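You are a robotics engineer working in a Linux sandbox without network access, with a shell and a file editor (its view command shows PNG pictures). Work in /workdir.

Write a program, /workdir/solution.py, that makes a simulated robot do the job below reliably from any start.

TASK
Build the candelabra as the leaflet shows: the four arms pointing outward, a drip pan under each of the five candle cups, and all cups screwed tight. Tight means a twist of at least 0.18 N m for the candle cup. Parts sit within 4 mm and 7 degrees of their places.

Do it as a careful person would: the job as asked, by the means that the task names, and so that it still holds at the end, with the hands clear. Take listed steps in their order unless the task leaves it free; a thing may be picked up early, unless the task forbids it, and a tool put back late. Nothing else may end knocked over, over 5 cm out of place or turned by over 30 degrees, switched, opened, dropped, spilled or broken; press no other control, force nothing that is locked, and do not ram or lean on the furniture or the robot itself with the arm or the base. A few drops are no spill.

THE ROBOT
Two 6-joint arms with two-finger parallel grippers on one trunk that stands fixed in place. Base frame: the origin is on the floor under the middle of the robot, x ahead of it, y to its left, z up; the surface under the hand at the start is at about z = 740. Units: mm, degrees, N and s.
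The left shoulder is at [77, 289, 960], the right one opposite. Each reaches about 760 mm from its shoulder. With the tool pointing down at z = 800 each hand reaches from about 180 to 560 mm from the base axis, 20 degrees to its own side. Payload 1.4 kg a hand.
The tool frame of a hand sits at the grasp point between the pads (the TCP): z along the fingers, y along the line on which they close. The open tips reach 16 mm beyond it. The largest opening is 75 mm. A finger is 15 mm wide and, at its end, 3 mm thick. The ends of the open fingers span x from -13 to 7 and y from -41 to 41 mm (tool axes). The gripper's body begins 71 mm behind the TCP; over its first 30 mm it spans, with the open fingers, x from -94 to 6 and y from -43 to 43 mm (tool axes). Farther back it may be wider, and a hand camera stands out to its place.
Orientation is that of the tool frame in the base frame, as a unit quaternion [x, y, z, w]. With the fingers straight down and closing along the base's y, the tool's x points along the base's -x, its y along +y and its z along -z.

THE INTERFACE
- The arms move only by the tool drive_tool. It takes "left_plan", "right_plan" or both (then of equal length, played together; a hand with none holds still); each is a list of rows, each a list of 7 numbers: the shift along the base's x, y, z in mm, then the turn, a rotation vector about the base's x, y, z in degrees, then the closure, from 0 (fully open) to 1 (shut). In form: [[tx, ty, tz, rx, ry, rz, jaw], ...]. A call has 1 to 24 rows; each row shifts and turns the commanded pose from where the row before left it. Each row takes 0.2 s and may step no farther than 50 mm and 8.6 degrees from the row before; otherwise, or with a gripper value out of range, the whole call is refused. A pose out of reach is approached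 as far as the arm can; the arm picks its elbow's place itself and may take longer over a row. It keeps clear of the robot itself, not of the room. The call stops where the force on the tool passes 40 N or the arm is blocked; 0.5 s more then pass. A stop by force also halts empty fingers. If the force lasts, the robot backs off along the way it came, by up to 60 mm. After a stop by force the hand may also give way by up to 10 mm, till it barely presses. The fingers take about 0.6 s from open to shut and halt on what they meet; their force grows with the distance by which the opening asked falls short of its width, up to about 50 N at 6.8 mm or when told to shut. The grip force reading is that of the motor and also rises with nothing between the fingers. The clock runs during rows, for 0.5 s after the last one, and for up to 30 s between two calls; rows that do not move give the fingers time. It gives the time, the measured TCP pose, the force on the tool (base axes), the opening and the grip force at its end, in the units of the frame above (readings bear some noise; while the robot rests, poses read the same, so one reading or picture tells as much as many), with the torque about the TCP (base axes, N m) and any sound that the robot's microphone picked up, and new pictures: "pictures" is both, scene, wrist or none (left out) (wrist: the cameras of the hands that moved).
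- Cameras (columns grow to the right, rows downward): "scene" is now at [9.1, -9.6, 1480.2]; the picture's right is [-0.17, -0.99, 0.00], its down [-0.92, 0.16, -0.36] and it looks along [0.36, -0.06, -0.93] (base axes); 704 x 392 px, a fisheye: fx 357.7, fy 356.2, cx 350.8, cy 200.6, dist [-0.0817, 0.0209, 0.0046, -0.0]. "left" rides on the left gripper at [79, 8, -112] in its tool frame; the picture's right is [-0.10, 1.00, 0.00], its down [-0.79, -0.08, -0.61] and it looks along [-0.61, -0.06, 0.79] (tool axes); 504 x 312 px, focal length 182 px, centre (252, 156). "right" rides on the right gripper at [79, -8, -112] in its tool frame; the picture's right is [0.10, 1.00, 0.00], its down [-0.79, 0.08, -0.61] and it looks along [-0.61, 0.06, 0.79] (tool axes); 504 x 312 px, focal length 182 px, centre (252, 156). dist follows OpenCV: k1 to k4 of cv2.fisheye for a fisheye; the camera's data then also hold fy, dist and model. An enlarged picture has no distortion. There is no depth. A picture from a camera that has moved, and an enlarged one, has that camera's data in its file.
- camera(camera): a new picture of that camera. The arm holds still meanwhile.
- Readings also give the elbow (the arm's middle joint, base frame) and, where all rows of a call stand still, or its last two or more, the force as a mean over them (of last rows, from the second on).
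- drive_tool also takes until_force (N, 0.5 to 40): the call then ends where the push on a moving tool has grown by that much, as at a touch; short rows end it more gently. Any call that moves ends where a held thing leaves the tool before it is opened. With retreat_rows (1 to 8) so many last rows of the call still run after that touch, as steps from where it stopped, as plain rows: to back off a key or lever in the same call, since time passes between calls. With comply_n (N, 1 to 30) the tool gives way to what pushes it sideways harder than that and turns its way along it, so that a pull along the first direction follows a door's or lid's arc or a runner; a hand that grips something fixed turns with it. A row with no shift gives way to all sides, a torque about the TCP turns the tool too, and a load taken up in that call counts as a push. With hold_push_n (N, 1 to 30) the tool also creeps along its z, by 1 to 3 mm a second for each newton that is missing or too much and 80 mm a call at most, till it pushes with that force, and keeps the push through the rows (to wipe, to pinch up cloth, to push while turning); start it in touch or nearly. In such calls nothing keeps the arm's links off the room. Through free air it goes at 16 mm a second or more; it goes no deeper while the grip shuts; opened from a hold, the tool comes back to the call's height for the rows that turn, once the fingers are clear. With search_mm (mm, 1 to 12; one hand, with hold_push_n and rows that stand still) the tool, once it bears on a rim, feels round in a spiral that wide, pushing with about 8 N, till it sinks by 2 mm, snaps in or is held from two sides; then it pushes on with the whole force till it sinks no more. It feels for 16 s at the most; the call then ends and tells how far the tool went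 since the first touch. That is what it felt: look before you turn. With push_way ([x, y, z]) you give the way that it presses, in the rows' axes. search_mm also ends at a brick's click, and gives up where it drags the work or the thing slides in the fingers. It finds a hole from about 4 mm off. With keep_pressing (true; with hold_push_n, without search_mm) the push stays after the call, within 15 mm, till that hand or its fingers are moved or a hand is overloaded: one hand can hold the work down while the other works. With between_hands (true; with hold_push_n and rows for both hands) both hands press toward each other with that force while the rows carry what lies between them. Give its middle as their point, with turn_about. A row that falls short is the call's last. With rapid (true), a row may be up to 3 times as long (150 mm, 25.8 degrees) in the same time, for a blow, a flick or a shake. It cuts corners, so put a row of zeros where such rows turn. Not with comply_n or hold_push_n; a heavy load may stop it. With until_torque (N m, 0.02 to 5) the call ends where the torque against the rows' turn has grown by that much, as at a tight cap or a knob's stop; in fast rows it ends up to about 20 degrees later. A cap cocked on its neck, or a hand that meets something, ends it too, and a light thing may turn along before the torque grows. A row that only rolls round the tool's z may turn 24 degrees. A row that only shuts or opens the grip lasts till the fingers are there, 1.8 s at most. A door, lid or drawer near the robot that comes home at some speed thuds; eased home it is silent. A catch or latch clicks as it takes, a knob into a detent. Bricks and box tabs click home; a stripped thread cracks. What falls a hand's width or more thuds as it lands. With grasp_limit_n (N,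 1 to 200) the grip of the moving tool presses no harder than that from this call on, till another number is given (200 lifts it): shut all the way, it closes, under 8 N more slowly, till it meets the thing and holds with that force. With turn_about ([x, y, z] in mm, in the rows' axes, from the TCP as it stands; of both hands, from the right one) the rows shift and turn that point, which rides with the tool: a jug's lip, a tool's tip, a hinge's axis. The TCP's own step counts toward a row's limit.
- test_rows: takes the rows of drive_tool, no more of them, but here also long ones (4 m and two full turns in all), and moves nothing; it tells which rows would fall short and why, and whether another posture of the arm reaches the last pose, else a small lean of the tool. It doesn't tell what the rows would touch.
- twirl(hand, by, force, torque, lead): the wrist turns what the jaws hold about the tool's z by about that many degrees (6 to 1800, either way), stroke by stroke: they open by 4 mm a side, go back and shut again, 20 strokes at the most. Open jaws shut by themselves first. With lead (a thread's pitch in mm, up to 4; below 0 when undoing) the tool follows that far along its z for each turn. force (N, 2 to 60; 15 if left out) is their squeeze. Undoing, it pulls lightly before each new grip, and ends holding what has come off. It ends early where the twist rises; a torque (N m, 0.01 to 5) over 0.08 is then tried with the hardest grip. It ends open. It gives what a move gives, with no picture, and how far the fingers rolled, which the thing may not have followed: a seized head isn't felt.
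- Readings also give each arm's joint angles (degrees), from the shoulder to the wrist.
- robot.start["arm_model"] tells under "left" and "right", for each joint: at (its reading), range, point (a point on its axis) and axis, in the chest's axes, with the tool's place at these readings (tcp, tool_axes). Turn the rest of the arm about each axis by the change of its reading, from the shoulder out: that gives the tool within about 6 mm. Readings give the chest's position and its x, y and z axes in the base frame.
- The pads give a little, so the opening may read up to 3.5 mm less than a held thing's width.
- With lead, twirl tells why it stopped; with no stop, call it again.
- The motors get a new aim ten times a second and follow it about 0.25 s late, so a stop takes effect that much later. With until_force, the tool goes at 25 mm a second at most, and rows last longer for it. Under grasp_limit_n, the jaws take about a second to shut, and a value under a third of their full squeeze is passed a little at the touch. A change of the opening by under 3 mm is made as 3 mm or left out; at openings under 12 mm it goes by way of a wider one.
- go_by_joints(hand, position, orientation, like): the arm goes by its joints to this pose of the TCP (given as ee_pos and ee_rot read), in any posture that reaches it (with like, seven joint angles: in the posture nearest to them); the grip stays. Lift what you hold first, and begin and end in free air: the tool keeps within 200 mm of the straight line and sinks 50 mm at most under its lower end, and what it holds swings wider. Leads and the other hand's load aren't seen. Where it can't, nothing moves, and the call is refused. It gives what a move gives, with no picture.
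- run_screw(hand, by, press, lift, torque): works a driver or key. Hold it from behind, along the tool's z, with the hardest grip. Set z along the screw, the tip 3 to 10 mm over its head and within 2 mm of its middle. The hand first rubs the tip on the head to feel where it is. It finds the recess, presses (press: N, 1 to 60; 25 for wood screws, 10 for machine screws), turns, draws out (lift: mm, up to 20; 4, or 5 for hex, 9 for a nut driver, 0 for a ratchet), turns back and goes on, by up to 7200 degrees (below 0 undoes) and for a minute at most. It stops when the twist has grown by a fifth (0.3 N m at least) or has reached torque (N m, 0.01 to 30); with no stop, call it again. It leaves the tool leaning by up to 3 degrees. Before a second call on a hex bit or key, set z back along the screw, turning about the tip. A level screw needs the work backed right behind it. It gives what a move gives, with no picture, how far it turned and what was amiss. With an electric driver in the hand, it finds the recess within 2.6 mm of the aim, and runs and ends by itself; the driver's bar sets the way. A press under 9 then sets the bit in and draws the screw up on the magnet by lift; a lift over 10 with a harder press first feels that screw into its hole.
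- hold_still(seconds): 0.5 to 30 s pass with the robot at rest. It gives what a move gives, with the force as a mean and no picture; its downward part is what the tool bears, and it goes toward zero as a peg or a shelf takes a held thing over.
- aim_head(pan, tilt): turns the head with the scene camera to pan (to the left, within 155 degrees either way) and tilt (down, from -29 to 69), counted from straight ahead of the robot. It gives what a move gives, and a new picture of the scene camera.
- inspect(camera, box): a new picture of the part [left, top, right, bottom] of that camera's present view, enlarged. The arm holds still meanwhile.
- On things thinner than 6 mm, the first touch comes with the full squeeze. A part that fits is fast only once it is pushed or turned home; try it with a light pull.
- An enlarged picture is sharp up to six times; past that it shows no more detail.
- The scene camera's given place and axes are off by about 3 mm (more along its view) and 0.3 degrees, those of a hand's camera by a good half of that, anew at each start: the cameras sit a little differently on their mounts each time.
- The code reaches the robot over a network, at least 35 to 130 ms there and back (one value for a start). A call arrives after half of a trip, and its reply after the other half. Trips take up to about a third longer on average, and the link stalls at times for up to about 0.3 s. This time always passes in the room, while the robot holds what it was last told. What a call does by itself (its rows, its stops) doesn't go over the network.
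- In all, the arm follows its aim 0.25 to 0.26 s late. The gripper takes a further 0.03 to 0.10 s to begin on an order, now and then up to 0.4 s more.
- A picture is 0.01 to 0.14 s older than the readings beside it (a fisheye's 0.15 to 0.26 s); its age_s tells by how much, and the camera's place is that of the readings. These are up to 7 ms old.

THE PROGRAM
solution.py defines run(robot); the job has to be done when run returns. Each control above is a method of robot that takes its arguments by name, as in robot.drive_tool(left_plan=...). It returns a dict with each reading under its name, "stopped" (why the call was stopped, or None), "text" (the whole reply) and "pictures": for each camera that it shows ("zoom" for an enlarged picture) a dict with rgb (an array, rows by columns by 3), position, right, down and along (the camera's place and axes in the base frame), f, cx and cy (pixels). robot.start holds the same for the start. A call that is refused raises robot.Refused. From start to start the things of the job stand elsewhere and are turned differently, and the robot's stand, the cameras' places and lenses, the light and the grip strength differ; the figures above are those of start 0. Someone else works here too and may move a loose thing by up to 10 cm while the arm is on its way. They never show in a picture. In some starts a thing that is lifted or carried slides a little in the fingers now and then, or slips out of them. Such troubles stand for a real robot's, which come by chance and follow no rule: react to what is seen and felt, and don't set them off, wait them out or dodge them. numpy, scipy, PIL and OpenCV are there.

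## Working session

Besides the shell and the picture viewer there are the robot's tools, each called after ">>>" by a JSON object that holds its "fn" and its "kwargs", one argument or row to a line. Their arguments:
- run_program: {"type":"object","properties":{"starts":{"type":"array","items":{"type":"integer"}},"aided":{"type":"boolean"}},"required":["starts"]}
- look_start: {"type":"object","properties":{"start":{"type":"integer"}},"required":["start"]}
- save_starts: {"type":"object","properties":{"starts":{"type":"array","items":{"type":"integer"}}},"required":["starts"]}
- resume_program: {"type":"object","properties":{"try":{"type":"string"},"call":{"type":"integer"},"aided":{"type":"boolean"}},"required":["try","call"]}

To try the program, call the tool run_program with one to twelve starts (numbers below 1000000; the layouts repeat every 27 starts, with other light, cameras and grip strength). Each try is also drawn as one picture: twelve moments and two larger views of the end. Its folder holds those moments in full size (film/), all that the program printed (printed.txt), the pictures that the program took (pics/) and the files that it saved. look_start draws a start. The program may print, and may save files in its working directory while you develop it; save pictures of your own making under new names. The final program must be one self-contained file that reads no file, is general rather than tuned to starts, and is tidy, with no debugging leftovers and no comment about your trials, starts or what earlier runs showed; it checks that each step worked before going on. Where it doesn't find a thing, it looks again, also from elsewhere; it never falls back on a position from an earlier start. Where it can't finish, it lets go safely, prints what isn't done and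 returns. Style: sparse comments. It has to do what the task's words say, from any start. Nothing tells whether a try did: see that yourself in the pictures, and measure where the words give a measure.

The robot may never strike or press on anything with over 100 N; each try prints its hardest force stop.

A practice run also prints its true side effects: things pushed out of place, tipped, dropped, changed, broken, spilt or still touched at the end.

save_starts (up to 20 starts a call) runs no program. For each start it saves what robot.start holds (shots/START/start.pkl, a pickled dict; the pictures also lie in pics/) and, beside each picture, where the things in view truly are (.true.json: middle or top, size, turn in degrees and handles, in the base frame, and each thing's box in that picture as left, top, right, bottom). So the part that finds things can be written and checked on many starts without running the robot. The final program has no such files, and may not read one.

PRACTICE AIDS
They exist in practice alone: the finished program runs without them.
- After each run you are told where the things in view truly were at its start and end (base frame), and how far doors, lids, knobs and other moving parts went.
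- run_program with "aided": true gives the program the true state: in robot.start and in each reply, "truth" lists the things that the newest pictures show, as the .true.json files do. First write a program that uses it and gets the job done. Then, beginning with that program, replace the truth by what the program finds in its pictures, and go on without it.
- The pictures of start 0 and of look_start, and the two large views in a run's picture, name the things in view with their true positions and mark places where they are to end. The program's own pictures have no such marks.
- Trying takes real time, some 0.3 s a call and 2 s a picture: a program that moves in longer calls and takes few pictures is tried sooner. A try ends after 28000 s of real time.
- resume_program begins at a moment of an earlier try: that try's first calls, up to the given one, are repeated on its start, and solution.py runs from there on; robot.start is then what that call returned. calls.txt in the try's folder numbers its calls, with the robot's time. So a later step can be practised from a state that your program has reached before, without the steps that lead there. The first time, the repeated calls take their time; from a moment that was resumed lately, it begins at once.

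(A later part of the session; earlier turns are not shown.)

```bash
cd /workdir/dev; cat bench.py finder.py
```

```text
AREA = np.array([(x, y, TABLE) for x in (180, 470, 800) for y in (-760, 0, 760)])
PLATFORM = np.mgrid[110:161:50, -415:416:18, 865:894:28].reshape(3, -1).T.astype(float)
HEIGHTS = TABLE + np.array([0, 90, 130, 180, 230, 270, 310, 350])
Route = namedtuple("Route", "lack readings poses")


class Failed(Exception):
    pass


def placed(things):
    return [(t.shape, t.pose) for t in things]


def walls(table):
    """Points over the table's far and side edges."""
    corners = cv2.boxPoints(cv2.minAreaRect(table[:, :2].astype(np.float32)))
    edges = sorted(zip(corners, np.roll(corners, 1, 0)), key=lambda e: e[0][0] + e[1][0])[1:]
    return np.array([(*p, z) for a, b in edges for p in np.linspace(a, b, 36) for z in np.arange(TABLE, TABLE + 330, 35)])


class Space:
    """Tells how far a hand and its load would be from the points and the table."""

    def __init__(self, hand, points):
        self.load = apply(hand.held.local, hand.held.shape.cloud) if hand.held else None
        self.points, self.tree = points, cKDTree(points)

    def gap(self, at, narrow, wide, most=26):
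        least = clearance(at, self.points, narrow, wide, most)
        if self.load is None:
            return least
        load = apply(at, self.load)
        return min(least, load[:, 2].min() - TABLE, self.tree.query(load, distance_upper_bound=most)[0].min())


class Bench:
    """The robot and what it knows of the table."""

    def __init__(self, robot):
        self.robot, self.belief, self.things = robot, Belief(), []
        self.hands = [Hand(robot, self.belief, side) for side in ("left", "right")]
        self.head = Body(self.belief, None, camera_pose(robot.start["pictures"]["scene"]), spread(0, 0))
        self.scene = Camera(robot, self.belief, "scene", self.head, np.eye(4), spread([2.5, 2.5, 4], 0.3))
        self.table, self.leaflet, self.fixtures, self.site = None, None, PLATFORM, np.array([345, 0, TABLE])

    def other(self, hand):
        return self.hands[hand is self.hands[0]]

    def loose(self, *kinds):
        return [t for t in self.things if not t.parent and t.kind in (kinds or GRIPS)]

    def inside(self, p):
        """How far a point is within the table's edge."""
        return cv2.pointPolygonTest(self.table[:, :2].astype(np.float32), (float(p[0]), float(p[1])), True)

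    def blind(self, points, view):
        return np.any([h.covers(points, view.at[:3, 3], h.camera is view.camera) for h in self.hands], 0)

    def picture(self, camera, points, margin):
        view = camera.view(points, margin)
        view.blind = self.blind
        return view

    def relative(self, body, other, pivot):
        h = body.twist(pivot) - other.twist(pivot)
        return h, h @ self.belief.cov @ h.T

    def match(self, view, body, group, others=(), prior=None, least=0.5):
        """Lays a body's shapes over a picture; a good fit corrects it and the camera."""
        view.at, pivot = view.camera.pose, body.centre
        h, cov = self.relative(body, view.camera, pivot)
        prior = 1.5 * cov + spread(0.4, 0.4) if prior is None else prior
        fit = locate([view], group, pivot, prior, others)
        fit.good = fit.quality > least and fit.support > 4 and fit.x @ np.linalg.solve(prior, fit.x) < 30
        if fit.good:
            sharp = np.linalg.inv(fit.cov)
            info = sharp - np.linalg.inv(prior)
            # Errors of the shape and of the edges do not average out, least of all in depth.
            trust = 1 / (1 + np.trace(info[:3, :3]) * (0.1 ** 2 + (0.3 / view.scale(pivot)) ** 2) / 2)
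            depth = np.r_[pivot - view.at[:3, 3], 0, 0, 0] * 0.2 / max(shape.radius for shape, _ in group)
            damp = trust * np.linalg.inv(np.eye(6) + trust * info @ np.outer(depth, depth))
            self.belief.update(h, damp @ info, damp @ sharp @ fit.x)
        return fit

    def see(self, view, thing, prior=None, whole=False):
        parts = [t for t in self.things if t is thing or whole and t.built]
        return self.match(view, thing, placed(parts), placed(t for t in self.things if t not in parts), prior).good

    def look(self, camera, thing, margin=10):
        return self.see(self.picture(camera, thing.cloud, margin), thing)

    def rematch(self, view, thing):
        """Tries the other ways in which a loose thing may rest about its place."""
        shape, others = thing.shape, placed(t for t in self.things if t is not thing)
        by_rack = any(np.linalg.norm(rack.cloud - thing.centre, axis=1).min() < 35 for rack in self.loose("rack"))
        tries = [(pose(rz(turn), [*thing.centre[:2], z]) @ rest, doubt + spread([4, 4, 1], 0)) for kind, rest, doubt, turns in USUAL + ODD
                 if kind == thing.kind for turn in turns for z in (TABLE, TABLE + 18)[:1 + by_rack]]
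        tries.append((thing.pose, PROPPED))
        fits = [locate([view], [(shape, t)], apply(t, shape.middle), doubt, others, 1) for t, doubt in tries]
        ranks = np.array([fit.quality * min(1, fit.support / 15) for fit in fits])
        best = np.argmax(ranks)
        if ranks[best] > max(0.55, ranks[-1] + 0.04):
            thing.put(None, fits[best].move @ tries[best][0], tries[best][1])

    def calibrate(self, hand):
        """Finds how the hand's camera sits from its view of the fingers."""
        group = [(finger(s), hand.pose @ pose(np.eye(3), [0, s * hand.width / 2, 0])) for s in (1, -1)]
        view = hand.camera.view(np.vstack([apply(t, shape.cloud) for shape, t in group]), 2)
        self.match(view, hand, group, least=0.4)

    def take_stock(self, view):
        """Checks the known things against a large picture, and adds or moves them to fit it."""
        finder = Finder(view)
        if self.table is None:
            self.table, self.leaflet = finder.furniture()
            self.fixtures = np.vstack([PLATFORM, self.leaflet, walls(self.table)])
        finder.prepare(self.table, self.leaflet)
        unseen = [t for t in self.things if not t.parent and not self.see(view, t)]
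        gone = [t for t in unseen if finder.gone(t.shape, t.pose)]
        found = finder.search([(t.kind, t.pose) for t in self.things if t not in unseen])
        racks = [s.pose for s in found if s.kind == "rack"] + [t.pose for t in self.loose("rack")]
        for kind, t, doubt, _ in sorted(found, key=lambda s: -s.rank):
            if kind == "arm" and any((np.abs(apply(inv(r) @ t, SHAPES[kind].cloud)[:, :2]) < [51, 81]).all(1).any() for r in racks):
                doubt = PROPPED
            vague = doubt + spread([30, 30, 0], 0)
            alike = [u for u in unseen if u.kind == kind]
            if sum(u.kind == kind for u in self.things) < COUNTS[kind] and not any(np.linalg.norm(u.pose[:3, 3] - t[:3, 3]) < 30 for u in alike):
                thing = Thing(self.belief, kind, t, vague)
                self.things.append(thing)
            elif alike:
                thing = min(alike, key=lambda u: np.linalg.norm(u.pose[:3, 3] - t[:3, 3]) - 100 * (u in gone))
                unseen.remove(thing)
                thing.put(None, pose(thing.pose[:3, :3], t[:3, 3]) if thing.built else t, vague)
            else:
                continue
            if not self.match(view, thing, placed([thing]), placed(u for u in self.things if u is not thing), doubt, 0.35).good:
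                thing.put(None, thing.local, doubt)
        self.things = [t for t in self.things if t.built or t not in unseen or t not in gone]

    def survey(self):
        for hand in sorted(self.hands, key=lambda h: np.linalg.norm(h.pose[:2, 3] - self.site[:2])):
            self.retire(hand, self.posts(hand)[-1])
        self.head.local = camera_pose(self.robot.aim_head(pan=0, tilt=60)["pictures"]["scene"])
        self.take_stock(self.scene.panorama(AREA, 4))

    def posts(self, hand):
        """Where an idle hand may wait and watch the work; the last is out of everything's way."""
        return [*(pose(tool_rot(-52 * hand.sign, 47), self.site + [-50, y * hand.sign, z]) for y, z in ((255, 245), (325, 265))),
                pose(tool_rot(18 * hand.sign, 45), [240, 370 * hand.sign, TABLE + 410])]

    def retire(self, hand, post):
        if gap_between(hand.pose, post)[0] > 20:
            points = np.vstack([self.obstacles(), apply(self.other(hand).pose, SHELL)])
            if hand.follow(self.route(hand, post, points, OPEN).readings, 45, 8.4, OPEN):
                raise Failed("a move was stopped")

    def park(self, hand, busy=()):
        """Sends an idle hand to the nearest post that is clear of the other hand's poses."""
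        for post in self.posts(hand):
            points = apply(post, SHELL)
            if all(hand_gap(at, points, 0, OPEN) > 5 for at in [self.other(hand).pose, *busy]):
                break
        self.retire(hand, post)

    def obstacles(self, skip=None):
        return np.vstack([self.fixtures, *(t.cloud for t in self.things if t is not skip)])

    def route(self, hand, goal, points, opening):
        """The lowest clear way to the goal, or else the one that lacks the least room."""
        end = hand.chain.solve(hand.reading_for(goal))
        if hand.chain.room(end) < -4:
            raise Failed("a pose was out of reach")
        start, space, best = hand.pose, Space(hand, points), Route(np.inf, None, None)
        widths = sorted([hand.width, opening or hand.width])
        first, last = space.gap(start, hand.width, hand.width), space.gap(goal, *widths)
        for height, inward in itertools.chain(itertools.product(HEIGHTS, [0]), itertools.product(HEIGHTS[::2], [0.12, 0.25])):
            stops = [hand.q, *hand.lifted(start, height, inward), *hand.lifted(goal, height, inward)[::-1], end]
            way = [q for a, b in zip(stops, stops[1:])
                   for q in np.linspace(a, b, int(np.linalg.norm((b - a) / [4.5, 4.5, 5, 8, 8, 8])) + 2)[1:]]
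            readings, poses, lack = [hand.chain.forward(q)[0] for q in way], [], 0
            for i, (q, reading) in enumerate(zip(way, readings)):
                at = shifted(hand.error_basis(q) @ hand.error, reading[:3, 3]) @ reading
                wanted = min(25, first - 3 + 0.15 * gap_between(at, start)[0], last - 3 + 0.15 * gap_between(at, goal)[0])
                lack = max(lack, wanted - space.gap(at, *(widths if i >= len(way) // 3 else [hand.width] * 2)))
                poses.append(at)
                if lack >= best.lack:
                    break
            best = min(best, Route(lack, readings, poses), key=lambda route: route.lack)
            if lack <= 0:
                break
        return best

    def travel(self, hand, goal, opening=None, onward=()):
        """Goes to the goal, with the other hand clear of the way and of the poses that follow."""
        hand.goal = goal
        route = self.route(hand, goal, self.obstacles(hand.held), opening)
        if route.lack > 14:
            raise Failed("no way was clear")
        self.park(self.other(hand), [*route.poses, *onward])
        if hand.follow(route.readings, 45, 8.4, opening) or not hand.settle(goal, 3, 1.5):
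            raise Failed("a move was stopped")

    def plan(self, thing, goals):
        """For each goal the cheapest grasp that serves both here and there."""
        best, families, others = [Plan(np.inf)] * len(goals), grasps(thing), self.obstacles(thing)
        every = np.vstack([others, thing.cloud])
        every = every[np.linalg.norm(every - thing.centre, axis=1) < 420]
        for hand in sorted(self.hands, key=lambda h: -h.sign * thing.centre[1]):
            for cost, tools, width in families:
                start = cheapest(hand, approach(tools), cost, every, width, False, max(plan.cost for plan in best))
                for k, goal in enumerate(goals if start.opening else ()):
                    end = cheapest(hand, goal.ways @ inv(thing.pose) @ tools[0], start.cost + goal.costs, others, width, True, best[k].cost)
                    if end.opening:
                        best[k] = Plan(end.cost, hand, tools[start.index], width, start.opening, end.index)
        return best

    def ending(self, hand, goal):
        """The best way to the goal for what the hand holds: the thing's last pose, and the opening to let go with."""
        end = cheapest(hand, goal.ways @ inv(hand.held.local), goal.costs, self.obstacles(hand.held), hand.grasped, True, spare=0.1)
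        if not end.opening:
            raise Failed(f"the {hand.held.kind} was badly held")
        return goal.ways[end.index, 0], end.opening

    def holds(self, hand):
        """Finds anew how the thing sits in the fingers."""
        if hand.width > hand.grasped / 2:
            view = self.picture(hand.camera, hand.held.cloud, 12)
            for doubt in (spread(0.7, 1.5), spread([4, 1, 4], [4, 12, 4])):
                hand.held.loosen(doubt)
                if self.see(view, hand.held):
                    return True
        return False

    def check_hold(self, hand):
        if not self.holds(hand):
            raise Failed(f"the {hand.held.kind} slipped")

    def sight_loose(self, hand, thing):
        """Finds a thing and its neighbours from above it."""
        view = self.picture(hand.camera, thing.cloud, 35)
        if thing.pose[2, 2] < 0.9 or not self.see(view, thing):
            thing.loosen(spread([6, 6, 0], [0, 0, 8]))
            if not thing.built:
                self.rematch(view, thing)
            if not self.see(view, thing):
                raise Failed(f"the {thing.kind} was not in its place")
        for near in self.things:
            if near is not thing and not near.parent and np.linalg.norm(near.centre - thing.centre) < 50 + near.shape.radius:
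                self.see(view, near)

    def take(self, thing, plan):
        """Shuts the fingers on a thing, guided by the hand's camera."""
        hand, then = plan.hand, thing.pose

        def grasp():
            now = thing.pose
            if thing.shape.round:
                now = aligned(pose(then[:3, :3], now[:3, 3]), now[:3, 2])
            tool = now @ inv(then) @ plan.tool
            if gap_between(tool, plan.tool)[1] > 25 or np.isinf(effort(hand, tool[None, None], 0)):
                raise Failed(f"the {thing.kind} was turned")
            if clearance(tool, self.obstacles(thing), plan.opening, plan.opening) < -0.5:
                raise Failed(f"something was too near the {thing.kind}")
            return tool

        self.travel(hand, standoff(plan.tool), plan.opening, [plan.tool])
        self.sight_loose(hand, thing)
        stopped = hand.move(standoff(grasp(), 45), standoff(grasp(), 18))
        if not self.look(hand.camera, thing, 12):
            self.sight_loose(hand, thing)
        if stopped or hand.move(standoff(grasp(), 14), grasp(), mm=6) or not hand.settle(grasp(), 1.2, 1):
            raise Failed(f"the hand met something by the {thing.kind}")
        local, hand.found = inv(hand.pose) @ thing.pose, thing.pose[:3, :3]
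        hand.grip(0, grasp_limit_n=200)
        if not -4.5 < hand.width - plan.width < 3:
            hand.grip(plan.opening)
            raise Failed(f"the fingers missed the {thing.kind}")
        thing.put(hand, local, spread([1.2, 1, 1.2], [1.5, 3, 1.5]))
        hand.held, hand.grasped = thing, plan.width

    def pick(self, thing, plan):
        self.take(thing, plan)
        plan.hand.move(raised(plan.hand.pose, 14), standoff(plan.hand.pose))
        self.check_hold(plan.hand)

    def release(self, hand, opening, parent, local, doubt, rise):
        thing, hand.held = hand.held, None
        hand.grip(opening)
        thing.put(parent, local, doubt)
        hand.move(raised(hand.pose, rise), mm=16)

    def stand(self, hand, opening):
        """Lets go of a thing that rests on the table, and checks that it stays."""
        thing = hand.held
        local = moved(levelled(thing.shape, thing.pose[:3, :3]), [*thing.centre[:2], TABLE])
        self.release(hand, opening, None, local, ON_TABLE if local[2, 2] > 0.9 else LYING, 50)
        if not self.look(hand.camera, thing, 20):
            raise Failed(f"the {thing.kind} did not stay where it was put")

    def put_down(self, hand, goal):
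        """Sets the held thing on the table; by touch alone if it has turned in the fingers."""
        spot, opening = self.ending(hand, goal)
        self.travel(hand, raised(spot, 55) @ inv(hand.held.local))
        if self.holds(hand):
            hand.settle(raised(spot, 6) @ inv(hand.held.local), 1.5, 0.5)
        hand.lower(hand.held.cloud[:, 2].min() - TABLE + 6)
        self.stand(hand, opening)


COUNTS = {"foot": 1, "stem": 1, "bead": 1, "hub": 1, "arm": 4, "neck": 1, "pan": 5, "cup": 5, "rack": 1}
LEAFLET_HEIGHT, LEAFLET_LEAN = 300.0, 15.0
ON_TABLE = spread([4, 4, 0.2], [0.1, 0.1, 6])
LYING = spread([4, 4, 1.5], [5, 5, 8])
PROPPED = spread([4, 4, 4], [9, 9, 8])


def resting(kind, down):
    """The pose in which a part rests on the table with that side down."""
    shape = SHAPES[kind]
    planes = ConvexHull(shape.p - shape.middle).equations
    face = planes[np.argmax(planes[:, :3] @ down / -planes[:, 3])]
    r = Rot.align_vectors([-UP], [face[:3]])[0].as_matrix()
    return pose(r, -r @ shape.middle - face[3] * UP)


def postures():
    """The ways in which parts may be found: kind, pose about the middle, doubt, and turns to try."""
    centred = {kind: pose(np.eye(3), shape.middle * [-1, -1, 0]) for kind, shape in SHAPES.items()}
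    usual = [(kind, centred[kind], ON_TABLE, {"arm": range(0, 360, 10), "rack": range(0, 180, 6)}.get(kind, [0])) for kind in SHAPES]
    usual += [("hub", pose(rz(turn), [0, 0, 0]), spread([4, 4, 0.2], [0.1, 0.1, 12]), [0]) for turn in (22, 45, 67)]
    odd = [("arm", resting("arm", [0, side, 0]), LYING, range(0, 360, 10)) for side in (1, -1)]
    odd += [(kind, resting(kind, [0, 1, 0]), LYING, range(0, 360, 15)) for kind in ("cup", "stem", "neck", "hub")]
    odd += [(kind, resting(kind, UP), ON_TABLE, [0]) for kind in ("cup", "pan")]
    propped = [("arm", pose(ry(pitch), 33 * UP) @ pose(np.eye(3), -SHAPES["arm"].middle), PROPPED, range(0, 360, 10))
               for pitch in (-10, 0, 10)]
    return usual, odd, propped


USUAL, ODD, ON_RACK = postures()
Sighting = namedtuple("Sighting", "kind pose doubt rank")


class Finder:
    """Finds the table and what is on it in one large picture, by colour and outline."""

    def __init__(self, view):
        self.view = view
        self.k = min(1.0, 0.8 / view.scale(view.ground(view.size / 2, TABLE)))
        small = cv2.resize(view.rgb, None, fx=self.k, fy=self.k, interpolation=cv2.INTER_AREA)
        r, g, b = np.moveaxis(cv2.GaussianBlur(small.astype(np.float32), (0, 0), 0.6), 2, 0)
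        self.light = r + g + b + 20
        self.warmth, self.green = (r - b) / self.light, (g - r) / self.light
        cloth = self.green > 0.5 * np.percentile(self.green, 92)
        self.cloth = [np.median(a[cloth]) for a in (self.light, self.warmth, self.green)]
        self.weights = None

    def pixels(self, p):
        return (self.view.project(p) + 0.5) * self.k - 0.5

    def ground(self, u, z=TABLE):
        return self.view.ground((np.array(u, float) + 0.5) / self.k - 0.5, z)

    def area(self, points):
        mask = np.zeros(self.light.shape, np.uint8)
        return cv2.fillConvexPoly(mask, cv2.convexHull(self.pixels(points).clip(-2e4, 2e4).round().astype(np.int32)), 1) > 0

    def outline(self, mask, size):
        """The convex outline of the mask's largest patch."""
        mask = cv2.morphologyEx(mask.astype(np.uint8), cv2.MORPH_OPEN, np.ones((size, size), np.uint8))
        patches = cv2.findContours(mask, cv2.RETR_EXTERNAL, cv2.CHAIN_APPROX_SIMPLE)[0]
        return cv2.approxPolyDP(cv2.convexHull(max(patches, key=cv2.contourArea)), 3, True)[:, 0] if patches else None

    def furniture(self):
        """The table's outline and points on the leaflet."""
        table = self.ground(self.outline(cv2.blur(self.green, (5, 5)) > 0.45 * self.cloth[2], 7))
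        paper = (self.light > 1.7 * self.cloth[0]) & (self.warmth < self.cloth[1] + 0.095) & self.area(table)
        corners = self.outline(ndimage.binary_closing(ndimage.binary_opening(paper, np.ones((5, 5))), np.ones((3, 61))), 9)
        if corners is None:
            return table, np.zeros((0, 3))
        corners = self.ground(corners)
        a, b = max(zip(corners, np.roll(corners, 1, 0)), key=lambda e: abs(e[0][1] - e[1][1]) - 2 * max(e[0][0], e[1][0]))
        back = np.cross(b - a, UP) / np.linalg.norm(b - a) * np.sign(b[1] - a[1])
        rise = LEAFLET_HEIGHT * (np.cos(np.radians(LEAFLET_LEAN)) * UP + np.sin(np.radians(LEAFLET_LEAN)) * back)
        return table, np.array([a + s * (b - a) + t * rise for s in np.linspace(0, 1, 36) for t in np.linspace(0, 1, 25)])

    def stencil(self, shape, t):
        """The shape's silhouette and the corner of its box."""
        meshes = [self.pixels(apply(t, m[:, ::max(1, m.shape[1] // 12)])) for m in shape.meshes]
        every = np.vstack([m.reshape(-1, 2) for m in meshes])
        corner = np.floor(every.min(0)).astype(int)
        mask = np.zeros((np.ceil(every.max(0)).astype(int) + 1 - corner)[::-1], np.float32)
        for mesh in meshes:
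            mesh = np.round(mesh - corner).astype(np.int32)
            for i in range(len(mesh) - 1):
                cv2.fillConvexPoly(mask, cv2.convexHull(mesh[i:i + 2].reshape(-1, 2)), 1)
        return mask, corner

    def covered(self, shape, t):
        mask, corner = self.stencil(shape, t)
        return cv2.warpAffine(mask, np.c_[np.eye(2), corner].astype(float), self.light.shape[::-1]) > 0

    def prepare(self, table, leaflet):
        """Weighs each pixel: 1 for a part, -1 for bare table and 0 where it cannot tell."""
        tint = np.abs(self.warmth - self.cloth[1])
        part = (tint > 0.075) | (self.light > 2.4 * self.cloth[0])
        self.weights = np.where(part, 1, np.where(tint < 0.05, -1, 0)).astype(np.float32)
        self.weights[~self.area(table) | (self.light < 22)] = 0
        if len(leaflet):
            self.weights[cv2.dilate(self.area(leaflet).astype(np.uint8), np.ones((7, 7), np.uint8)) > 0] = 0

    def gone(self, shape, t):
        mask = self.covered(shape, t)
        return (self.weights[mask] < 0).sum() > 0.3 * mask.sum()

    def explain(self, kind, t):
        mask = self.covered(SHAPES[kind], t)
        if not mask.any():
            return
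        self.weights[(cv2.dilate(mask.astype(np.uint8), np.ones((5, 5), np.uint8)) > 0) & (self.weights > 0)] = 0
        if kind == "rack":
            lit = ndimage.binary_erosion(mask & (self.light > 0.55 * np.median(self.light[mask])))
            green, warmth = (a[lit] - np.median(a[lit]) for a in (self.green, self.warmth))
            unlike = np.hypot(green / 0.015, warmth / 0.04)
            self.weights[lit] = np.where(unlike > 1, 1, np.where(unlike < 0.6, -0.5, 0))

    def guesses(self, box, ways):
        """For each posture its best silhouette matches near the box: score, kind, pose and doubt."""
        middle = box[:2] + box[2:] / 2
        found = []
        for kind, rest, doubt, turns in ways:
            shape, scores = SHAPES[kind], []
            height = TABLE + apply(rest, shape.middle)[2]
            place = self.ground(middle, height)
            for turn in turns:
                t = pose(rz(turn), [*place[:2], TABLE]) @ rest
                mask, corner = self.stencil(shape, t)
                size = np.array(mask.shape[::-1])
                low = np.minimum(box[:2], box[:2] + box[2:] - size) - size // 5
                span = np.maximum(box[2:], 2 * size - box[2:]) + 2 * (size // 5)
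                window = cv2.warpAffine(self.weights, np.c_[np.eye(2), -low].astype(float), tuple(map(int, span)))
                _, score, _, at = cv2.minMaxLoc(cv2.matchTemplate(window, mask, cv2.TM_CCORR))
                t[:3, 3] += self.ground(middle + low + at - corner, height) - place
                scores.append((score - 0.15 * mask.sum(), kind, t, doubt))
            peaks = [s for i, s in enumerate(scores) if s[0] >= max(scores[i - 1][0], scores[(i + 1) % len(scores)][0])]
            found += sorted(peaks, key=lambda s: -s[0])[:2]
        return found

    def identify(self, guesses, others):
        best, top = None, max((g[0] for g in guesses), default=0)
        for score, kind, t, doubt in sorted(guesses, key=lambda g: -g[0])[:8]:
            if score > max(0.6 * top, 40):
                shape = SHAPES[kind]
                fit = locate([self.view], [(shape, t)], apply(t, shape.middle), doubt, others, 2)
                rank = fit.quality + 0.3 * (score / top - 1)
                if not best or rank > best.rank:
                    best = Sighting(kind, fit.move @ t, doubt, rank)
        return best

    def search(self, known):
        """Sightings of whatever the known things, as pairs of kind and pose, leave unexplained."""
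        found, known = [], list(known)
        for kind, t in sorted(known, key=lambda k: k[0] != "rack"):
            self.explain(kind, t)
        for _ in range(40):
            solid = cv2.morphologyEx((self.weights > 0).astype(np.uint8), cv2.MORPH_OPEN, np.ones((2, 2), np.uint8))
            count, labels, stats, _ = cv2.connectedComponentsWithStats(cv2.dilate(solid, np.ones((5, 5), np.uint8)))
            patch = 1 + np.argmax(np.r_[stats[1:, 4], 0])
            if patch == count or stats[patch, 4] < 280:
                break
            box = stats[patch, :4]
            place = self.ground(box[:2] + box[2:] / 2)
            size = stats[patch, 4] / (self.k * self.view.scale(place)) ** 2
            others = [(SHAPES[kind], t) for kind, t in known if np.linalg.norm(t[:2, 3] - place[:2]) < 200]
            by_rack = any(shape is SHAPES["rack"] and np.linalg.norm(t[:2, 3] - place[:2]) < 125 for shape, t in others)
            guesses = self.guesses(box, [w for w in USUAL if size > {"rack": 6000, "foot": 2500}.get(w[0], 0)])
            best = self.identify(guesses, others)
            if not best or best.rank < 0.75:
                more = self.identify(self.guesses(box, ODD + ON_RACK * by_rack), others)
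                if more and (not best or more.rank > best.rank + 0.03):
                    best = more
            before = (self.weights > 0).sum()
            if best and best.rank > 0.5:
                found.append(best)
                known.append(best[:2])
                self.explain(*best[:2])
            if before - (self.weights > 0).sum() < 30:
                self.weights[labels == patch] = 0
        return found
```

```bash
cd /workdir/dev; cat job.py dj.py rec.py
```

```text
# How much room the building needs round the foot's axis while a part of each kind is still to be fetched.
ELBOW_ROOM = {"stem": 80, "bead": 80, "hub": 80, "arm": 95, "neck": 120, "pan": 120, "cup": 120, "rack": 70}
NUDGES = np.array([(0, 0, 0), (0, 0, 0), (1.2, 0, 0), (-1.2, 0, 0), (0, 1.2, 0), (0, -1.2, 0)])
CUP_REST, PITCH, TIGHT = 3.9, 1.0, 0.21
AWKWARD, ATTEMPTS = 30, 7
SHUT = np.zeros(7)


def undone(rows):
    """Rows that let go of a cup and turn back."""
    return [np.r_[np.zeros(6), 41], *(-row for row in rows[::-1]), np.zeros(6)]


@contextmanager
def supposed(thing, local):
    kept, thing.local = thing.local, local
    yield
    thing.local = kept


class Job(Bench):
    def __init__(self, robot):
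        super().__init__(robot)
        self.foot = None

    def persist(self, step, *arguments):
        """Repeats a step, taking stock anew after each trouble."""
        for attempt in itertools.count():
            try:
                if attempt:
                    self.recover()
                return step(*arguments)
            except (Failed, self.robot.Refused):
                if attempt == ATTEMPTS:
                    raise
                for hand in self.hands:
                    hand.spurned.append(hand.goal)
                    hand.goal = np.eye(4)

    def empty(self, hand):
        """Sets down what the hand still holds, the way up that it was found."""
        thing = hand.held
        if thing and thing.built:
            self.stand(hand, 30)
        elif thing and hand.width > hand.grasped / 2:
            self.put_down(hand, self.free_spots(thing, hand.found))
        elif thing:
            hand.held = None
            self.things.remove(thing)

    def recover(self):
        for hand in self.hands:
            self.empty(hand)
        self.survey()

    def find(self, kind):
        """The loose parts of a kind; looks again, also from the hands, if there are none."""
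        for hand in [None, *self.hands]:
            if self.loose(kind):
                break
            if hand:
                self.park(hand)
                view = hand.camera.panorama(AREA, 3)
                view.blind = self.blind
                self.take_stock(view)
            else:
                self.survey()
        if not self.loose(kind):
            raise Failed(f"no {kind} was found")
        return self.loose(kind)

    def begin(self):
        self.foot = self.find("foot")[0]
        self.foot.built = True
        self.site = min((np.array([x, y, TABLE]) for x in range(300, 600, 15) for y in range(-105, 106, 15)), key=self.site_cost)
        for hand in self.hands:
            self.park(hand)
            if not self.look(hand.camera, self.foot, 70):
                raise Failed("the foot was not in its place")
            for thing in sorted(self.loose(), key=lambda t: np.linalg.norm(t.centre - self.site - [60, 0, 0]))[:6]:
                self.look(hand.camera, thing, 25)

    def intrudes(self, points, kind, site):
        """Which points are in the way of the foot going to the site, or of the building there."""
        start, p = self.foot.pose[:2, 3] - site[:2], points[:, :2] - site[:2]
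        along = np.clip(p @ start / (start @ start + 1e-6), 0, 1)[:, None] * start
        ahead = p @ start < start @ start
        return (np.linalg.norm(p, axis=1) < ELBOW_ROOM[kind]) | ahead & (np.linalg.norm(p - along, axis=1) < 70)

    def in_the_way(self, site):
        return [t for t in self.loose(*ELBOW_ROOM) if self.intrudes(t.cloud, t.kind, site).any()]

    def site_cost(self, site):
        """Weighs the reach to the far cups against the parts that would have to be moved."""
        reach = max(np.linalg.norm(site[:2] + [54, 54 * h.sign] - h.chain.point[0, :2]) for h in self.hands)
        moves = sum({"rack": 100, "arm": 3}.get(t.kind, 1.2) for t in self.in_the_way(site))
        cramped = max(0, 68 - self.inside(site)) + max(0, 200 - np.linalg.norm(self.fixtures - site - 100 * UP, axis=1).min()) / 10
        return moves + cramped + (max(0, reach - 420) / 32) ** 2 + abs(site[1]) / 80

    def free_spots(self, thing, r, away=None):
        """A goal of places, well away from everything else, for the thing to rest that way up."""
        grid = np.mgrid[230:660:20, -520:521:20, TABLE:TABLE + 1].reshape(3, -1).T
        rest = levelled(thing.shape, r)
        radius = np.linalg.norm(apply(rest, thing.shape.cloud)[:, :2], axis=1).max()
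        free = cKDTree(self.obstacles(thing)[:, :2]).query(grid[:, :2])[0] - radius
        fine = (free > 22) & np.array([self.inside(p) > radius + 25 for p in grid])
        for shift in radius * SPINS[::6, :3, 0]:
            fine &= ~self.intrudes(grid + 1.3 * shift, "pan", self.site)
        if away:
            fine &= np.linalg.norm(grid - away.centre, axis=1) > 190
        reach = np.min([np.linalg.norm(grid[:, :2] - h.chain.point[0, :2], axis=1) for h in self.hands], 0)
        costs = 150 / np.clip(free, 1, 70) + np.maximum(np.abs(reach - 350) - 60, 0) / 25 + np.linalg.norm(grid - thing.centre, axis=1) / 150
        best = []
        for i in np.flatnonzero(fine)[np.argsort(costs[fine])]:
            if len(best) < 24 and all(np.linalg.norm(grid[i] - grid[k]) > 50 for k in best):
                best.append(i)
        if not best:
            raise Failed("the table had no free spot")
        ways = [[moved(spin @ rest, grid[i] + h * UP) for h in (0, 25, 55)] for i in best for spin in SPINS]
        return Goal(np.array(ways), np.repeat(costs[best], len(SPINS)))

    def clear_away(self, things, away=None):
        """Moves the first of the things that can be taken to a free spot."""
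        for thing in things:
            goal = self.free_spots(thing, thing.pose[:3, :3], away)
            plan = self.plan(thing, [goal])[0]
            if plan.hand:
                self.pick(thing, plan)
                self.put_down(plan.hand, goal)
                return True
        return False

    def make_room(self, thing):
        near = sorted((t for t in self.loose() if t is not thing and not t.built), key=lambda t: np.linalg.norm(t.centre - thing.centre))
        if not self.clear_away([t for t in near if np.linalg.norm(t.centre - thing.centre) < 150], thing):
            raise Failed(f"the {thing.kind} could not be taken")

    def bring_foot(self):
        """Clears the site and slides the foot there by its rod."""
        foot = self.foot
        while things := [t for t in self.in_the_way(self.site) if t.kind != "rack"]:
            if not self.clear_away(things):
                self.make_room(things[0])
        if np.linalg.norm(foot.pose[:3, 3] - self.site) > 18:
            ways = [[pose(rz(turn) @ foot.pose[:3, :3], self.site + h * UP) for h in (0, 50)] for turn in TURNS]
            goal = Goal(np.array(ways), np.abs(wrapped(TURNS)) / 30)
            plan = self.plan(foot, [goal])[0]
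            if not plan.hand:
                raise Failed("the foot could not be reached")
            hand = plan.hand
            self.take(foot, plan)
            start, strain, end = hand.pose, hand.strain, self.ending(hand, goal)[0]
            turn = wrapped(bearing(end[:3, 0]) - bearing(foot.pose[:3, 0]))
            way = [moved(swung(start, foot.pose, s * turn), s * (self.site - foot.pose[:3, 3]) * [1, 1, 0] + 5 * UP)
                   for s in np.linspace(0, 1, 8)]
            hand.move(*way, raised(way[-1], -5), mm=8)
            hand.relax(strain)
            self.stand(hand, 30)
            if np.linalg.norm(foot.pose[:3, 3] - self.site) > 25:
                raise Failed("the foot did not get to the site")
        self.site = foot.pose[:3, 3].copy()

    def stopovers(self, thing, r, goal):
        """Free spots for a thing that way up, weighed by how well it could go on from there to the goal."""
        spots, others = self.free_spots(thing, r), self.obstacles(thing)
        onward, first = np.full(len(spots.costs), np.inf), spots.ways[0, 0]
        with supposed(thing, first):
            families = grasps(thing)
        for hand, (cost, tools, width) in itertools.product(self.hands, families):
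            grip = inv(first) @ tools[0]
            end = cheapest(hand, goal.ways @ grip, cost + goal.costs, others, width, True, AWKWARD)
            if end.opening:
                onward = np.minimum(onward, end.cost + effort(hand, approach(spots.ways[:, 0] @ grip)))
        if thing.shape.round and first[2, 2] > 0.9:
            onward = onward.reshape(-1, len(SPINS)).min(1).repeat(len(SPINS))
        return spots.ways[np.isfinite(onward)], (spots.costs + onward)[np.isfinite(onward)]

    def relay(self, thing, goal, bound):
        """Sets a thing down where, and turned so that, it can be taken for the goal more easily."""
        ups = [np.eye(3), thing.pose[:3, :3]][:1 + (thing.pose[2, 2] < 0.9)]
        ways, costs = map(np.concatenate, zip(*(self.stopovers(thing, r, goal) for r in ups)))
        for _ in range(8):
            plan = self.plan(thing, [Goal(ways, costs)])[0] if len(ways) else Plan(np.inf)
            if not plan.hand:
                break
            spot = ways[plan.index, 0]
            alike = np.array([gap_between(way[0], spot) < 25 for way in ways]).all(1)
            with supposed(thing, spot):
                onward = self.plan(thing, [goal])[0].cost
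            if onward < min(AWKWARD, bound - 5):
                self.pick(thing, plan)
                self.put_down(plan.hand, Goal(ways[alike], costs[alike]))
                return True
            keep = np.linalg.norm(ways[:, 0, :3, 3] - spot[:3, 3], axis=1) > 45
            ways, costs = ways[keep], costs[keep]
        return False

    def choose(self, seats):
        """The part, seat and grasp to go on with, so that the other seats stay easy to fill."""
        for _ in range(6):
            things, goals = self.find(seats[0].kind), [seat.goal() for seat in seats]
            plans = [self.plan(thing, goals) for thing in things]
            costs = np.array([[plan.cost for plan in row] for row in plans])
            i, k = min(zip(*linear_sum_assignment(np.minimum(costs, 60))), key=lambda pair: costs[pair])
            if costs[i, k] < AWKWARD or not self.relay(things[i], goals[k], costs[i, k]):
                if plans[i][k].hand:
                    return things[i], seats[k], plans[i][k]
                self.make_room(things[i])
        raise Failed(f"no grasp served for a {seats[0].kind}")

    def sight(self, camera, seat, thing=None):
        """Looks at a seat, and in the same picture at a thing by it."""
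        mouth = apply(seat.pose, seat.entry * UP if seat.kind != "arm" else 24 * UP)
        view = self.picture(camera, np.vstack([mouth, mouth - 25 * UP, *([thing.cloud] if thing else [])]), 25)
        seen = [self.see(view, t) for t in self.things
                if t.built and t is not thing and np.linalg.norm(t.cloud - mouth, axis=1).min() < 22]
        return (not thing or self.see(view, thing)) and any(seen)

    def measure(self, hand, seat, thing, doubt):
        """Where a thing is by its seat, as seen from two sides; None if it is not seen."""
        thing.loosen(doubt)
        seen = [self.sight(h.camera, seat, thing) for h in (hand, self.other(hand))]
        if not all(seen):
            seen.append(self.sight(self.scene, seat, thing))
        return seat.offset(thing) if any(seen) else None

    def insert(self, hand, seat):
        """Brings the held part onto its seat, or as far down the rod as the hand can go."""
        thing = hand.held
        end, opening = self.ending(hand, seat.goal())
        drop, tool = (inv(seat.pose) @ end)[2, 3], end @ inv(thing.local)

        def aim(height, nudge=0):
            t = seat.pose
            r = aligned(tool @ thing.local, t[:3, 2])[:3, :3] if thing.shape.round else t[:3, :3]
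            return pose(r, apply(t, height * UP) + nudge) @ inv(thing.local)

        space = Space(hand, self.obstacles(thing))
        lookouts = [aim(seat.entry + up, out * seat.pose[:3, 0]) for up in (30, 45, 60, 75) for out in (0, 14)]
        lookouts = [t for t in lookouts if hand.chain.room(hand.joints_for(t)) > 0] or lookouts[:1]
        self.travel(hand, max(lookouts, key=lambda t: space.gap(t, hand.width, hand.width, 17)), None, [tool])
        self.park(self.other(hand), [swung(tool, end, -turn) for turn in (0, 25, 50)[:1 + 2 * (seat.kind == "cup")]])
        self.check_hold(hand)
        self.foot.loosen(spread([0.7, 0.7, 0], [0, 0, 1.5]))
        work = np.vstack([t.cloud for t in self.things if t.built])
        if not any([self.see(self.picture(h.camera, work, 12), self.foot, whole=True) for h in (self.other(hand), hand)]):
            raise Failed("the foot was not in its place")
        self.sight(hand.camera, seat)
        hand.move(aim(seat.entry + 25), aim(seat.entry + 7))
        rest = CUP_REST * (seat.kind == "cup")
        for nudge in NUDGES:
            hand.settle(aim(seat.entry + 7), 1.5)
            self.check_hold(hand)
            if not self.measure(hand, seat, thing, spread(0.3, 0.5)):
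                continue
            strain = hand.strain
            hand.move(aim(seat.entry + 3.5, nudge))
            hand.settle(aim(seat.entry + 1.5, nudge), 0.45, 0.6, thing.local[:3, 3])
            hand.lower(seat.offset(thing)[1] - max(seat.entry - 7, rest - 1))
            offset = self.measure(hand, seat, thing, spread(1, 2))
            if hand.width < hand.grasped / 2:
                return opening
            if offset and offset[0] < 2 and offset[1] < max(seat.entry - 4, rest + 1.3):
                break
            hand.relax(strain)
        else:
            raise Failed(f"the {thing.kind} would not go on")
        hand.lower(offset[1] - (drop if drop > 1 else rest - 3), 6 if seat.kind == "arm" else 3.5)
        return opening

    def leave(self, hand, seat, opening, height=0):
        """Lets go of a part on its seat and checks that it is there."""
        thing = hand.held
        local = raised(seat.place, height)
        if thing.shape.round:
            local[:3, :3] = aligned(inv(seat.parent.pose) @ thing.pose, UP)[:3, :3]
        self.release(hand, opening, seat.parent, local, spread([0.35, 0.35, 0.5], [0.6, 1.2, 1.5]),
                     np.clip(seat.entry + 30 - seat.offset(thing)[1], 32, 110))
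        offset = self.measure(hand, seat, thing, spread([0.5, 0.5, 3], 1.5))
        if not offset or offset[0] > 2.5 or offset[1] > height + 2.5 or offset[2] > 6:
            self.things.remove(thing)
            raise Failed(f"the {thing.kind} was not on its seat")
        thing.put(seat.parent, local, spread([0.35, 0.35, 0.5], [0.6, 1.2, 1.5]))
        thing.built, seat.thing = True, thing

    def fill_one(self, seats):
        thing, seat, plan = self.choose([seat for seat in seats if not seat.thing])
        hand = plan.hand
        self.pick(thing, plan)
        opening = self.insert(hand, seat)
        if seat.kind == "cup":
            hand.move(*(raised(swung(hand.pose, seat.pose, -deg), -0.5) for deg in range(10, 51, 10)), deg=10, rapid=True)
        self.leave(hand, seat, opening, CUP_REST * (seat.kind == "cup"))
        return seat

    def stroke(self, cup):
        """The hand and the tool poses for the longest clear turn of a cup."""
        best, points = (-np.inf, None, None), self.obstacles(cup)
        for hand, lean in itertools.product(self.hands, range(10, 41, 5)):
            first = grasp_pose(apply(cup.pose, 25 * UP), 12, aligned(np.eye(4), cup.pose[:3, 2])[:3, 1], lean)
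            tools = np.array([swung(first, cup.pose, -turn) for turn in TURNS])
            fine = (hand.chain.room(hand.joints_for(tools)) > 3) & (hand.chain.room(hand.joints_for(standoff(tools, 40))) > -3)
            fine[fine] = [clearance(t, points, 29, 42) > 3 for t in tools[fine]]
            for i in np.flatnonzero(fine):
                span = 10 * (np.argmin(np.r_[np.roll(fine, -i)[:18], False]) - 1)
                score = span - 1.5 * lean - 20 * (gap_between(hand.pose, cup.pose)[0] > 150)
                if span >= 40 and score > best[0]:
                    best = score, hand, [swung(tools[i], cup.pose, -turn) for turn in np.linspace(0, span, span // 24 + 2)]
        if not best[1]:
            raise Failed("no hand could turn a cup")
        return best[1:]

    def screw(self, seat):
        """Turns a cup down stroke by stroke and tightens it."""
        cup = seat.thing
        hand, tools = self.stroke(cup)
        centre, middle, readings = cup.centre, len(tools) // 2, []
        self.travel(hand, standoff(tools[middle], 40), 42, tools)
        if not self.measure(hand, seat, cup, spread([0, 0, 1.5], 0)):
            raise Failed("a cup was not in its place")
        hand.move(*(moved(t, cup.centre - centre) for t in tools[middle:-1]), deg=8)
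        for tool in tools[::-1]:
            hand.move(moved(tool, cup.centre - centre), deg=8)
            self.look(hand.camera, cup)
            readings.insert(0, hand.reading_for(moved(tool, cup.centre - centre)))
        hand.follow(readings[:1], 8, 4)
        rows = [row_between(a, b) for a, b in zip(readings, readings[1:])]
        tight = self.drive(hand, rows, seat.offset(cup)[1])
        hand.move(*(pose(t[:3, :3], hand.pose[:3, 3] + t[:3, 3] - tools[0][:3, 3]) for t in tools[1:middle + 1]), deg=8)
        hand.move(standoff(hand.pose, 45))
        cup.put(seat.parent, pose(cup.local[:3, :3], seat.place[:3, 3]), spread([0.35, 0.35, 0.5], 0.8))
        offset = self.measure(hand, seat, cup, spread([0.3, 0.3, 2], 1))
        if not tight or not offset or abs(offset[1]) > 1.8:
            raise Failed("a cup was not tight")

    def drive(self, hand, rows, height):
        """Works the stroke from its start till the cup is tight; ends there, open."""
        span, back, squeeze = abs(np.sum(rows, 0)[5]), [], 40
        sink = np.r_[0, 0, -PITCH * span / 360, 0, 0, 0]
        for turned_by in np.arange(span, 360 * (height + 3) / PITCH + span, span):
            if hand.play([*back, SHUT, rows[0] + sink, *rows[1:]], rapid=True, grasp_limit_n=24):
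                raise Failed("a stroke was stopped")
            back, left = undone(rows), height - PITCH * turned_by / 360
            if left < 1.2 and hand.torque[2] > 0.1 or left < -1:
                hand.play([*back, SHUT], rapid=True, grasp_limit_n=squeeze)
                if self.tighten(hand, rows):
                    return True
                back, squeeze = [], 55
        hand.play(back, rapid=True)
        return False

    def tighten(self, hand, rows):
        """Turns the gripped cup in small steps, and tells whether the twist passed that of the free hand by enough."""
        steps, loaded, free = [row / 4 for row in rows for _ in range(4)], [0, 0], []
        while len(loaded) < min(16, len(steps)) and sorted(loaded)[-2] < TIGHT + 0.07:
            hand.play([steps[len(loaded) - 2]])
            loaded.append(hand.torque[2])
        hand.grip(41)
        for step in steps[len(loaded) - 2:len(loaded)]:
            hand.play([step])
            free.append(hand.torque[2])
        hand.play(undone(steps[:len(loaded)])[1:], rapid=True)
        self.record = loaded, free
        return sorted(loaded)[-2] - np.mean(free) > TIGHT

    def fill(self, kind, places):
        """Fills seats, each given by its parent, its pose there and its entry."""
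        seats = [Seat(kind, *place) for place in places]
        for _ in seats:
            seat = self.persist(self.fill_one, seats)
            if kind == "cup":
                self.persist(self.screw, seat)
        return [seat.thing for seat in seats]

    def thread(self, kind, height):
        return self.fill(kind, [(self.foot, raised(np.eye(4), height), ROD - height)])[0]

    def build(self):
        for hand in self.hands:
            self.calibrate(hand)
        self.persist(self.begin)
        self.persist(self.bring_foot)
        self.thread("stem", 34)
        self.thread("bead", 79)
        hub = self.thread("hub", 97)
        arms = self.fill("arm", [(hub, spin @ pose(np.eye(3), [SOCKET, 0, 2]), 24) for spin in SPINS[::9]])
        self.thread("neck", 130.4)
        self.thread("pan", 166.4)
        self.thread("cup", 171.1)
        for kind, height in (("pan", 40), ("cup", 44.7)):
            self.fill(kind, [(arm, pose(np.eye(3), [STUD, 0, height]), 52 - height) for arm in arms])


def run(robot):
    job = Job(robot)
    try:
        job.build()
    except (Failed, robot.Refused) as error:
        built = [t.kind for t in job.things if t.built]
        missing = ", ".join(f"{n - built.count(kind)} {kind}" for kind, n in COUNTS.items() if kind in GRIPS and built.count(kind) < n)
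        print(f"Not done: {error}. Not mounted: {missing or 'nothing'}.")
    for hand in job.hands:
        try:
            job.empty(hand)
            job.park(hand)
        except (Failed, robot.Refused) as error:
            print(f"The {hand.side} hand is not parked: {error}.")
import traceback
DBG=open('dbg.txt','w'); _print=builtins.print
def print(*a): _print(*a,file=DBG,flush=True)
_Job=Job
class Job(_Job):
    def say(s,*a): print('%d t%.0f'%(s.robot.n,s.robot.clock),*a)
    def match(s,view,body,group,others=(),prior=None,least=.5):
        f=_Job.match(s,view,body,group,others,prior,least)
        print('     m',s.robot.n,view.camera.name,getattr(body,'kind','fingers')+'+'*(len(group)>1),'q%.2f n%.0f'%(f.quality,f.support),f.x[:3],np.degrees(f.x[3:]),'' if f.good else 'BAD')
        if s.robot.n>s.robot.left:
            view.im=draw(view,[(a,f.move@b) for a,b in group] if not f.good else [(a,body.pose@inv(group[0][1])@b) for a,b in group] if len(group)==1 else [(a,f.move@b) for a,b in group],others,getattr(view,'im',None),col=(0,0,255) if f.good else (255,0,255)) if not f.good or len(group)>1 else (setattr(view,'at',view.camera.pose) or draw(view,[(body.shape,body.pose)],others,getattr(view,'im',None)))
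            cv2.imwrite('v%04d.jpg'%s.robot.n,view.im,[1,85])
        return f
    def persist(s,step,*a):
        def f(*a):
            try: return step(*a)
            except Failed as e: s.say('TROUBLE',e,[f.name for f in traceback.extract_tb(e.__traceback__)][1:]); s.notes.append('%d %s'%(s.robot.n,e)); raise
        return _Job.persist(s,f,*a)
    notes=[]
    def recover(s):
        try: _Job.recover(s)
        except Failed as e: s.say('TROUBLE in recover',e,[f.name for f in traceback.extract_tb(e.__traceback__)][1:]); raise
    def take_stock(s,v):
        _Job.take_stock(s,v); s.say('stock',[(t.kind,*t.centre.round().astype(int).tolist(),round(float(t.pose[2,2]),2)) for t in s.things if not t.parent])
    def begin(s): _Job.begin(s); s.say('site',s.site,[h.error[:6].round(1) for h in s.hands])
    def take(s,t,p):
        s.say('TAKE',t.kind,t.centre.round(),p.hand.side,'lean %.0f head %.0f cost %.1f open %.0f'%(np.degrees(np.arccos(-p.tool[2,2])),bearing(p.tool[:3,1])-90,p.cost,p.opening))
        try: _Job.take(s,t,p)
        finally: s.say('  width',p.hand.width,p.width,p.hand.force)
    def put_down(s,h,g): s.say('PUT',h.held.kind); _Job.put_down(s,h,g)
    def measure(s,h,seat,t,d):
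        o=_Job.measure(s,h,seat,t,d); c=s.relative(t,seat.parent,t.pose[:3,3])[1]
        s.say('  measure',np.array(o) if o else None,seat.pose[:3,:3]@(inv(seat.pose)@t.pose)[:3,3],'sd',np.sqrt(np.diag(c)[:3]),'F',h.force,'w',h.width); return o
    def insert(s,h,seat):
        s.say('INSERT',seat.kind,seat.pose[:3,3].round()); h.seat=seat
        try: return _Job.insert(s,h,seat)
        finally: s.say('  inserted',np.array(seat.offset(h.held)),h.force); h.seat=None
    def stroke(s,c):
        h,T=_Job.stroke(s,c); s.say('SCREW',h.side,'lean %.0f span %.0f'%(np.degrees(np.arccos(-T[0][2,2])),gap_between(T[0],T[1])[1]*(len(T)-1))); return h,T
    def drive(s,h,rows,height):
        r=_Job.drive(s,h,rows,height); s.say('  drive',r,'h %.1f'%height,*map(np.array,s.record)); return r
_play=Hand.play
def play(s,rows,**k):
    r=_play(s,rows,**k); seat=getattr(s,'seat',None)
    print('     p',s.robot.n,s.side[0],len(rows),s.pose[:3,3].round(1),'st',s.strain.round(1),'F',s.force,'T',s.torque[2],'w',s.width,*(['off',seat.pose[:3,:3]@(inv(seat.pose)@s.held.pose)[:3,3]] if seat and s.held else []))
    return r
Hand.play=play
_run=run
def run(robot):
    robot=Rec(robot)
    try: _run(robot)
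    finally:
        dump(); _print('calls',robot.n,'clock %.0f'%robot.clock,'; '.join(Job.notes)[:300],open('dbg.txt').read()[-330:].split('real')[0][-60:] if Job.notes else '')


import pickle, time, json, builtins
TM=[]; T0=time.time(); REPLAY=None
def seq(fn):
    with open(fn,'rb') as f:
        while True:
            try: yield pickle.load(f)
            except EOFError: return
def strip(r):
    r=dict(r); r['pictures']={k:{a:(b if a!='rgb' else cv2.imencode('.png',b[...,::-1])[1]) for a,b in p.items()} for k,p in (r.get('pictures') or {}).items()}; return r
def unstrip(r):
    r=dict(r); r['pictures']={k:{a:(b if a!='rgb' else cv2.imdecode(b,1)[...,::-1].copy()) for a,b in p.items()} for k,p in r['pictures'].items()}; return r
class Rec:
    def __init__(s,robot):
        s.r=robot; s.Refused=robot.Refused; s.n=0; s.clock=0; s.f=open('log.seq','wb'); s.left=0; s.start=robot.start
        if REPLAY: s.old=seq('/workdir/runs/%s/log.seq'%REPLAY[0]); s.left=REPLAY[1]; s.start=unstrip(next(s.old)[2])
        pickle.dump(('start',{},strip(s.start)),s.f)
    def __getattr__(s,name):
        def g(**kw):
            t0=time.time(); c0=s.clock
            if s.n<s.left:
                e=next(s.old); r=unstrip(e[2]); assert e[0]==name,(s.n,name,e[0])
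            else: r=getattr(s.r,name)(**kw); TM.append((name,time.time()-t0,r.get('clock',c0)-c0))
            s.n+=1; s.clock=r.get('clock',s.clock); s.last=r; pickle.dump((name,kw,strip(r)),s.f); s.f.flush()
            if r.get('stopped'): print('   STOP',s.n,name,r['stopped'][:150])
            if 'heard' in r: print('   HEARD',s.n,r['heard'])
            return r
        return g
def dump():
    print('real %.0f cpu %.0f'%(time.time()-T0,time.process_time()),{n:(sum(a==n for a,_,_ in TM),round(sum(b for a,b,_ in TM if a==n)),round(sum(c for a,_,c in TM if a==n))) for n in {a for a,_,_ in TM}})
np.set_printoptions(suppress=True,precision=2,linewidth=170)
def draw(view,group,others=(),im=None,k=1.0,col=(0,0,255)):
    if im is None: im=cv2.resize(view.rgb[...,::-1],None,fx=k,fy=k,interpolation=cv2.INTER_CUBIC)
    p,d,l=view.edges(group,others)
    for a,b in zip(view.project(p-d*l[:,None]*.25),view.project(p+d*l[:,None]*.25)):
        cv2.line(im,tuple(int(v) for v in ((a+.5)*k-.5)*16),tuple(int(v) for v in ((b+.5)*k-.5)*16),col,1,cv2.LINE_AA,4)
    return im
```

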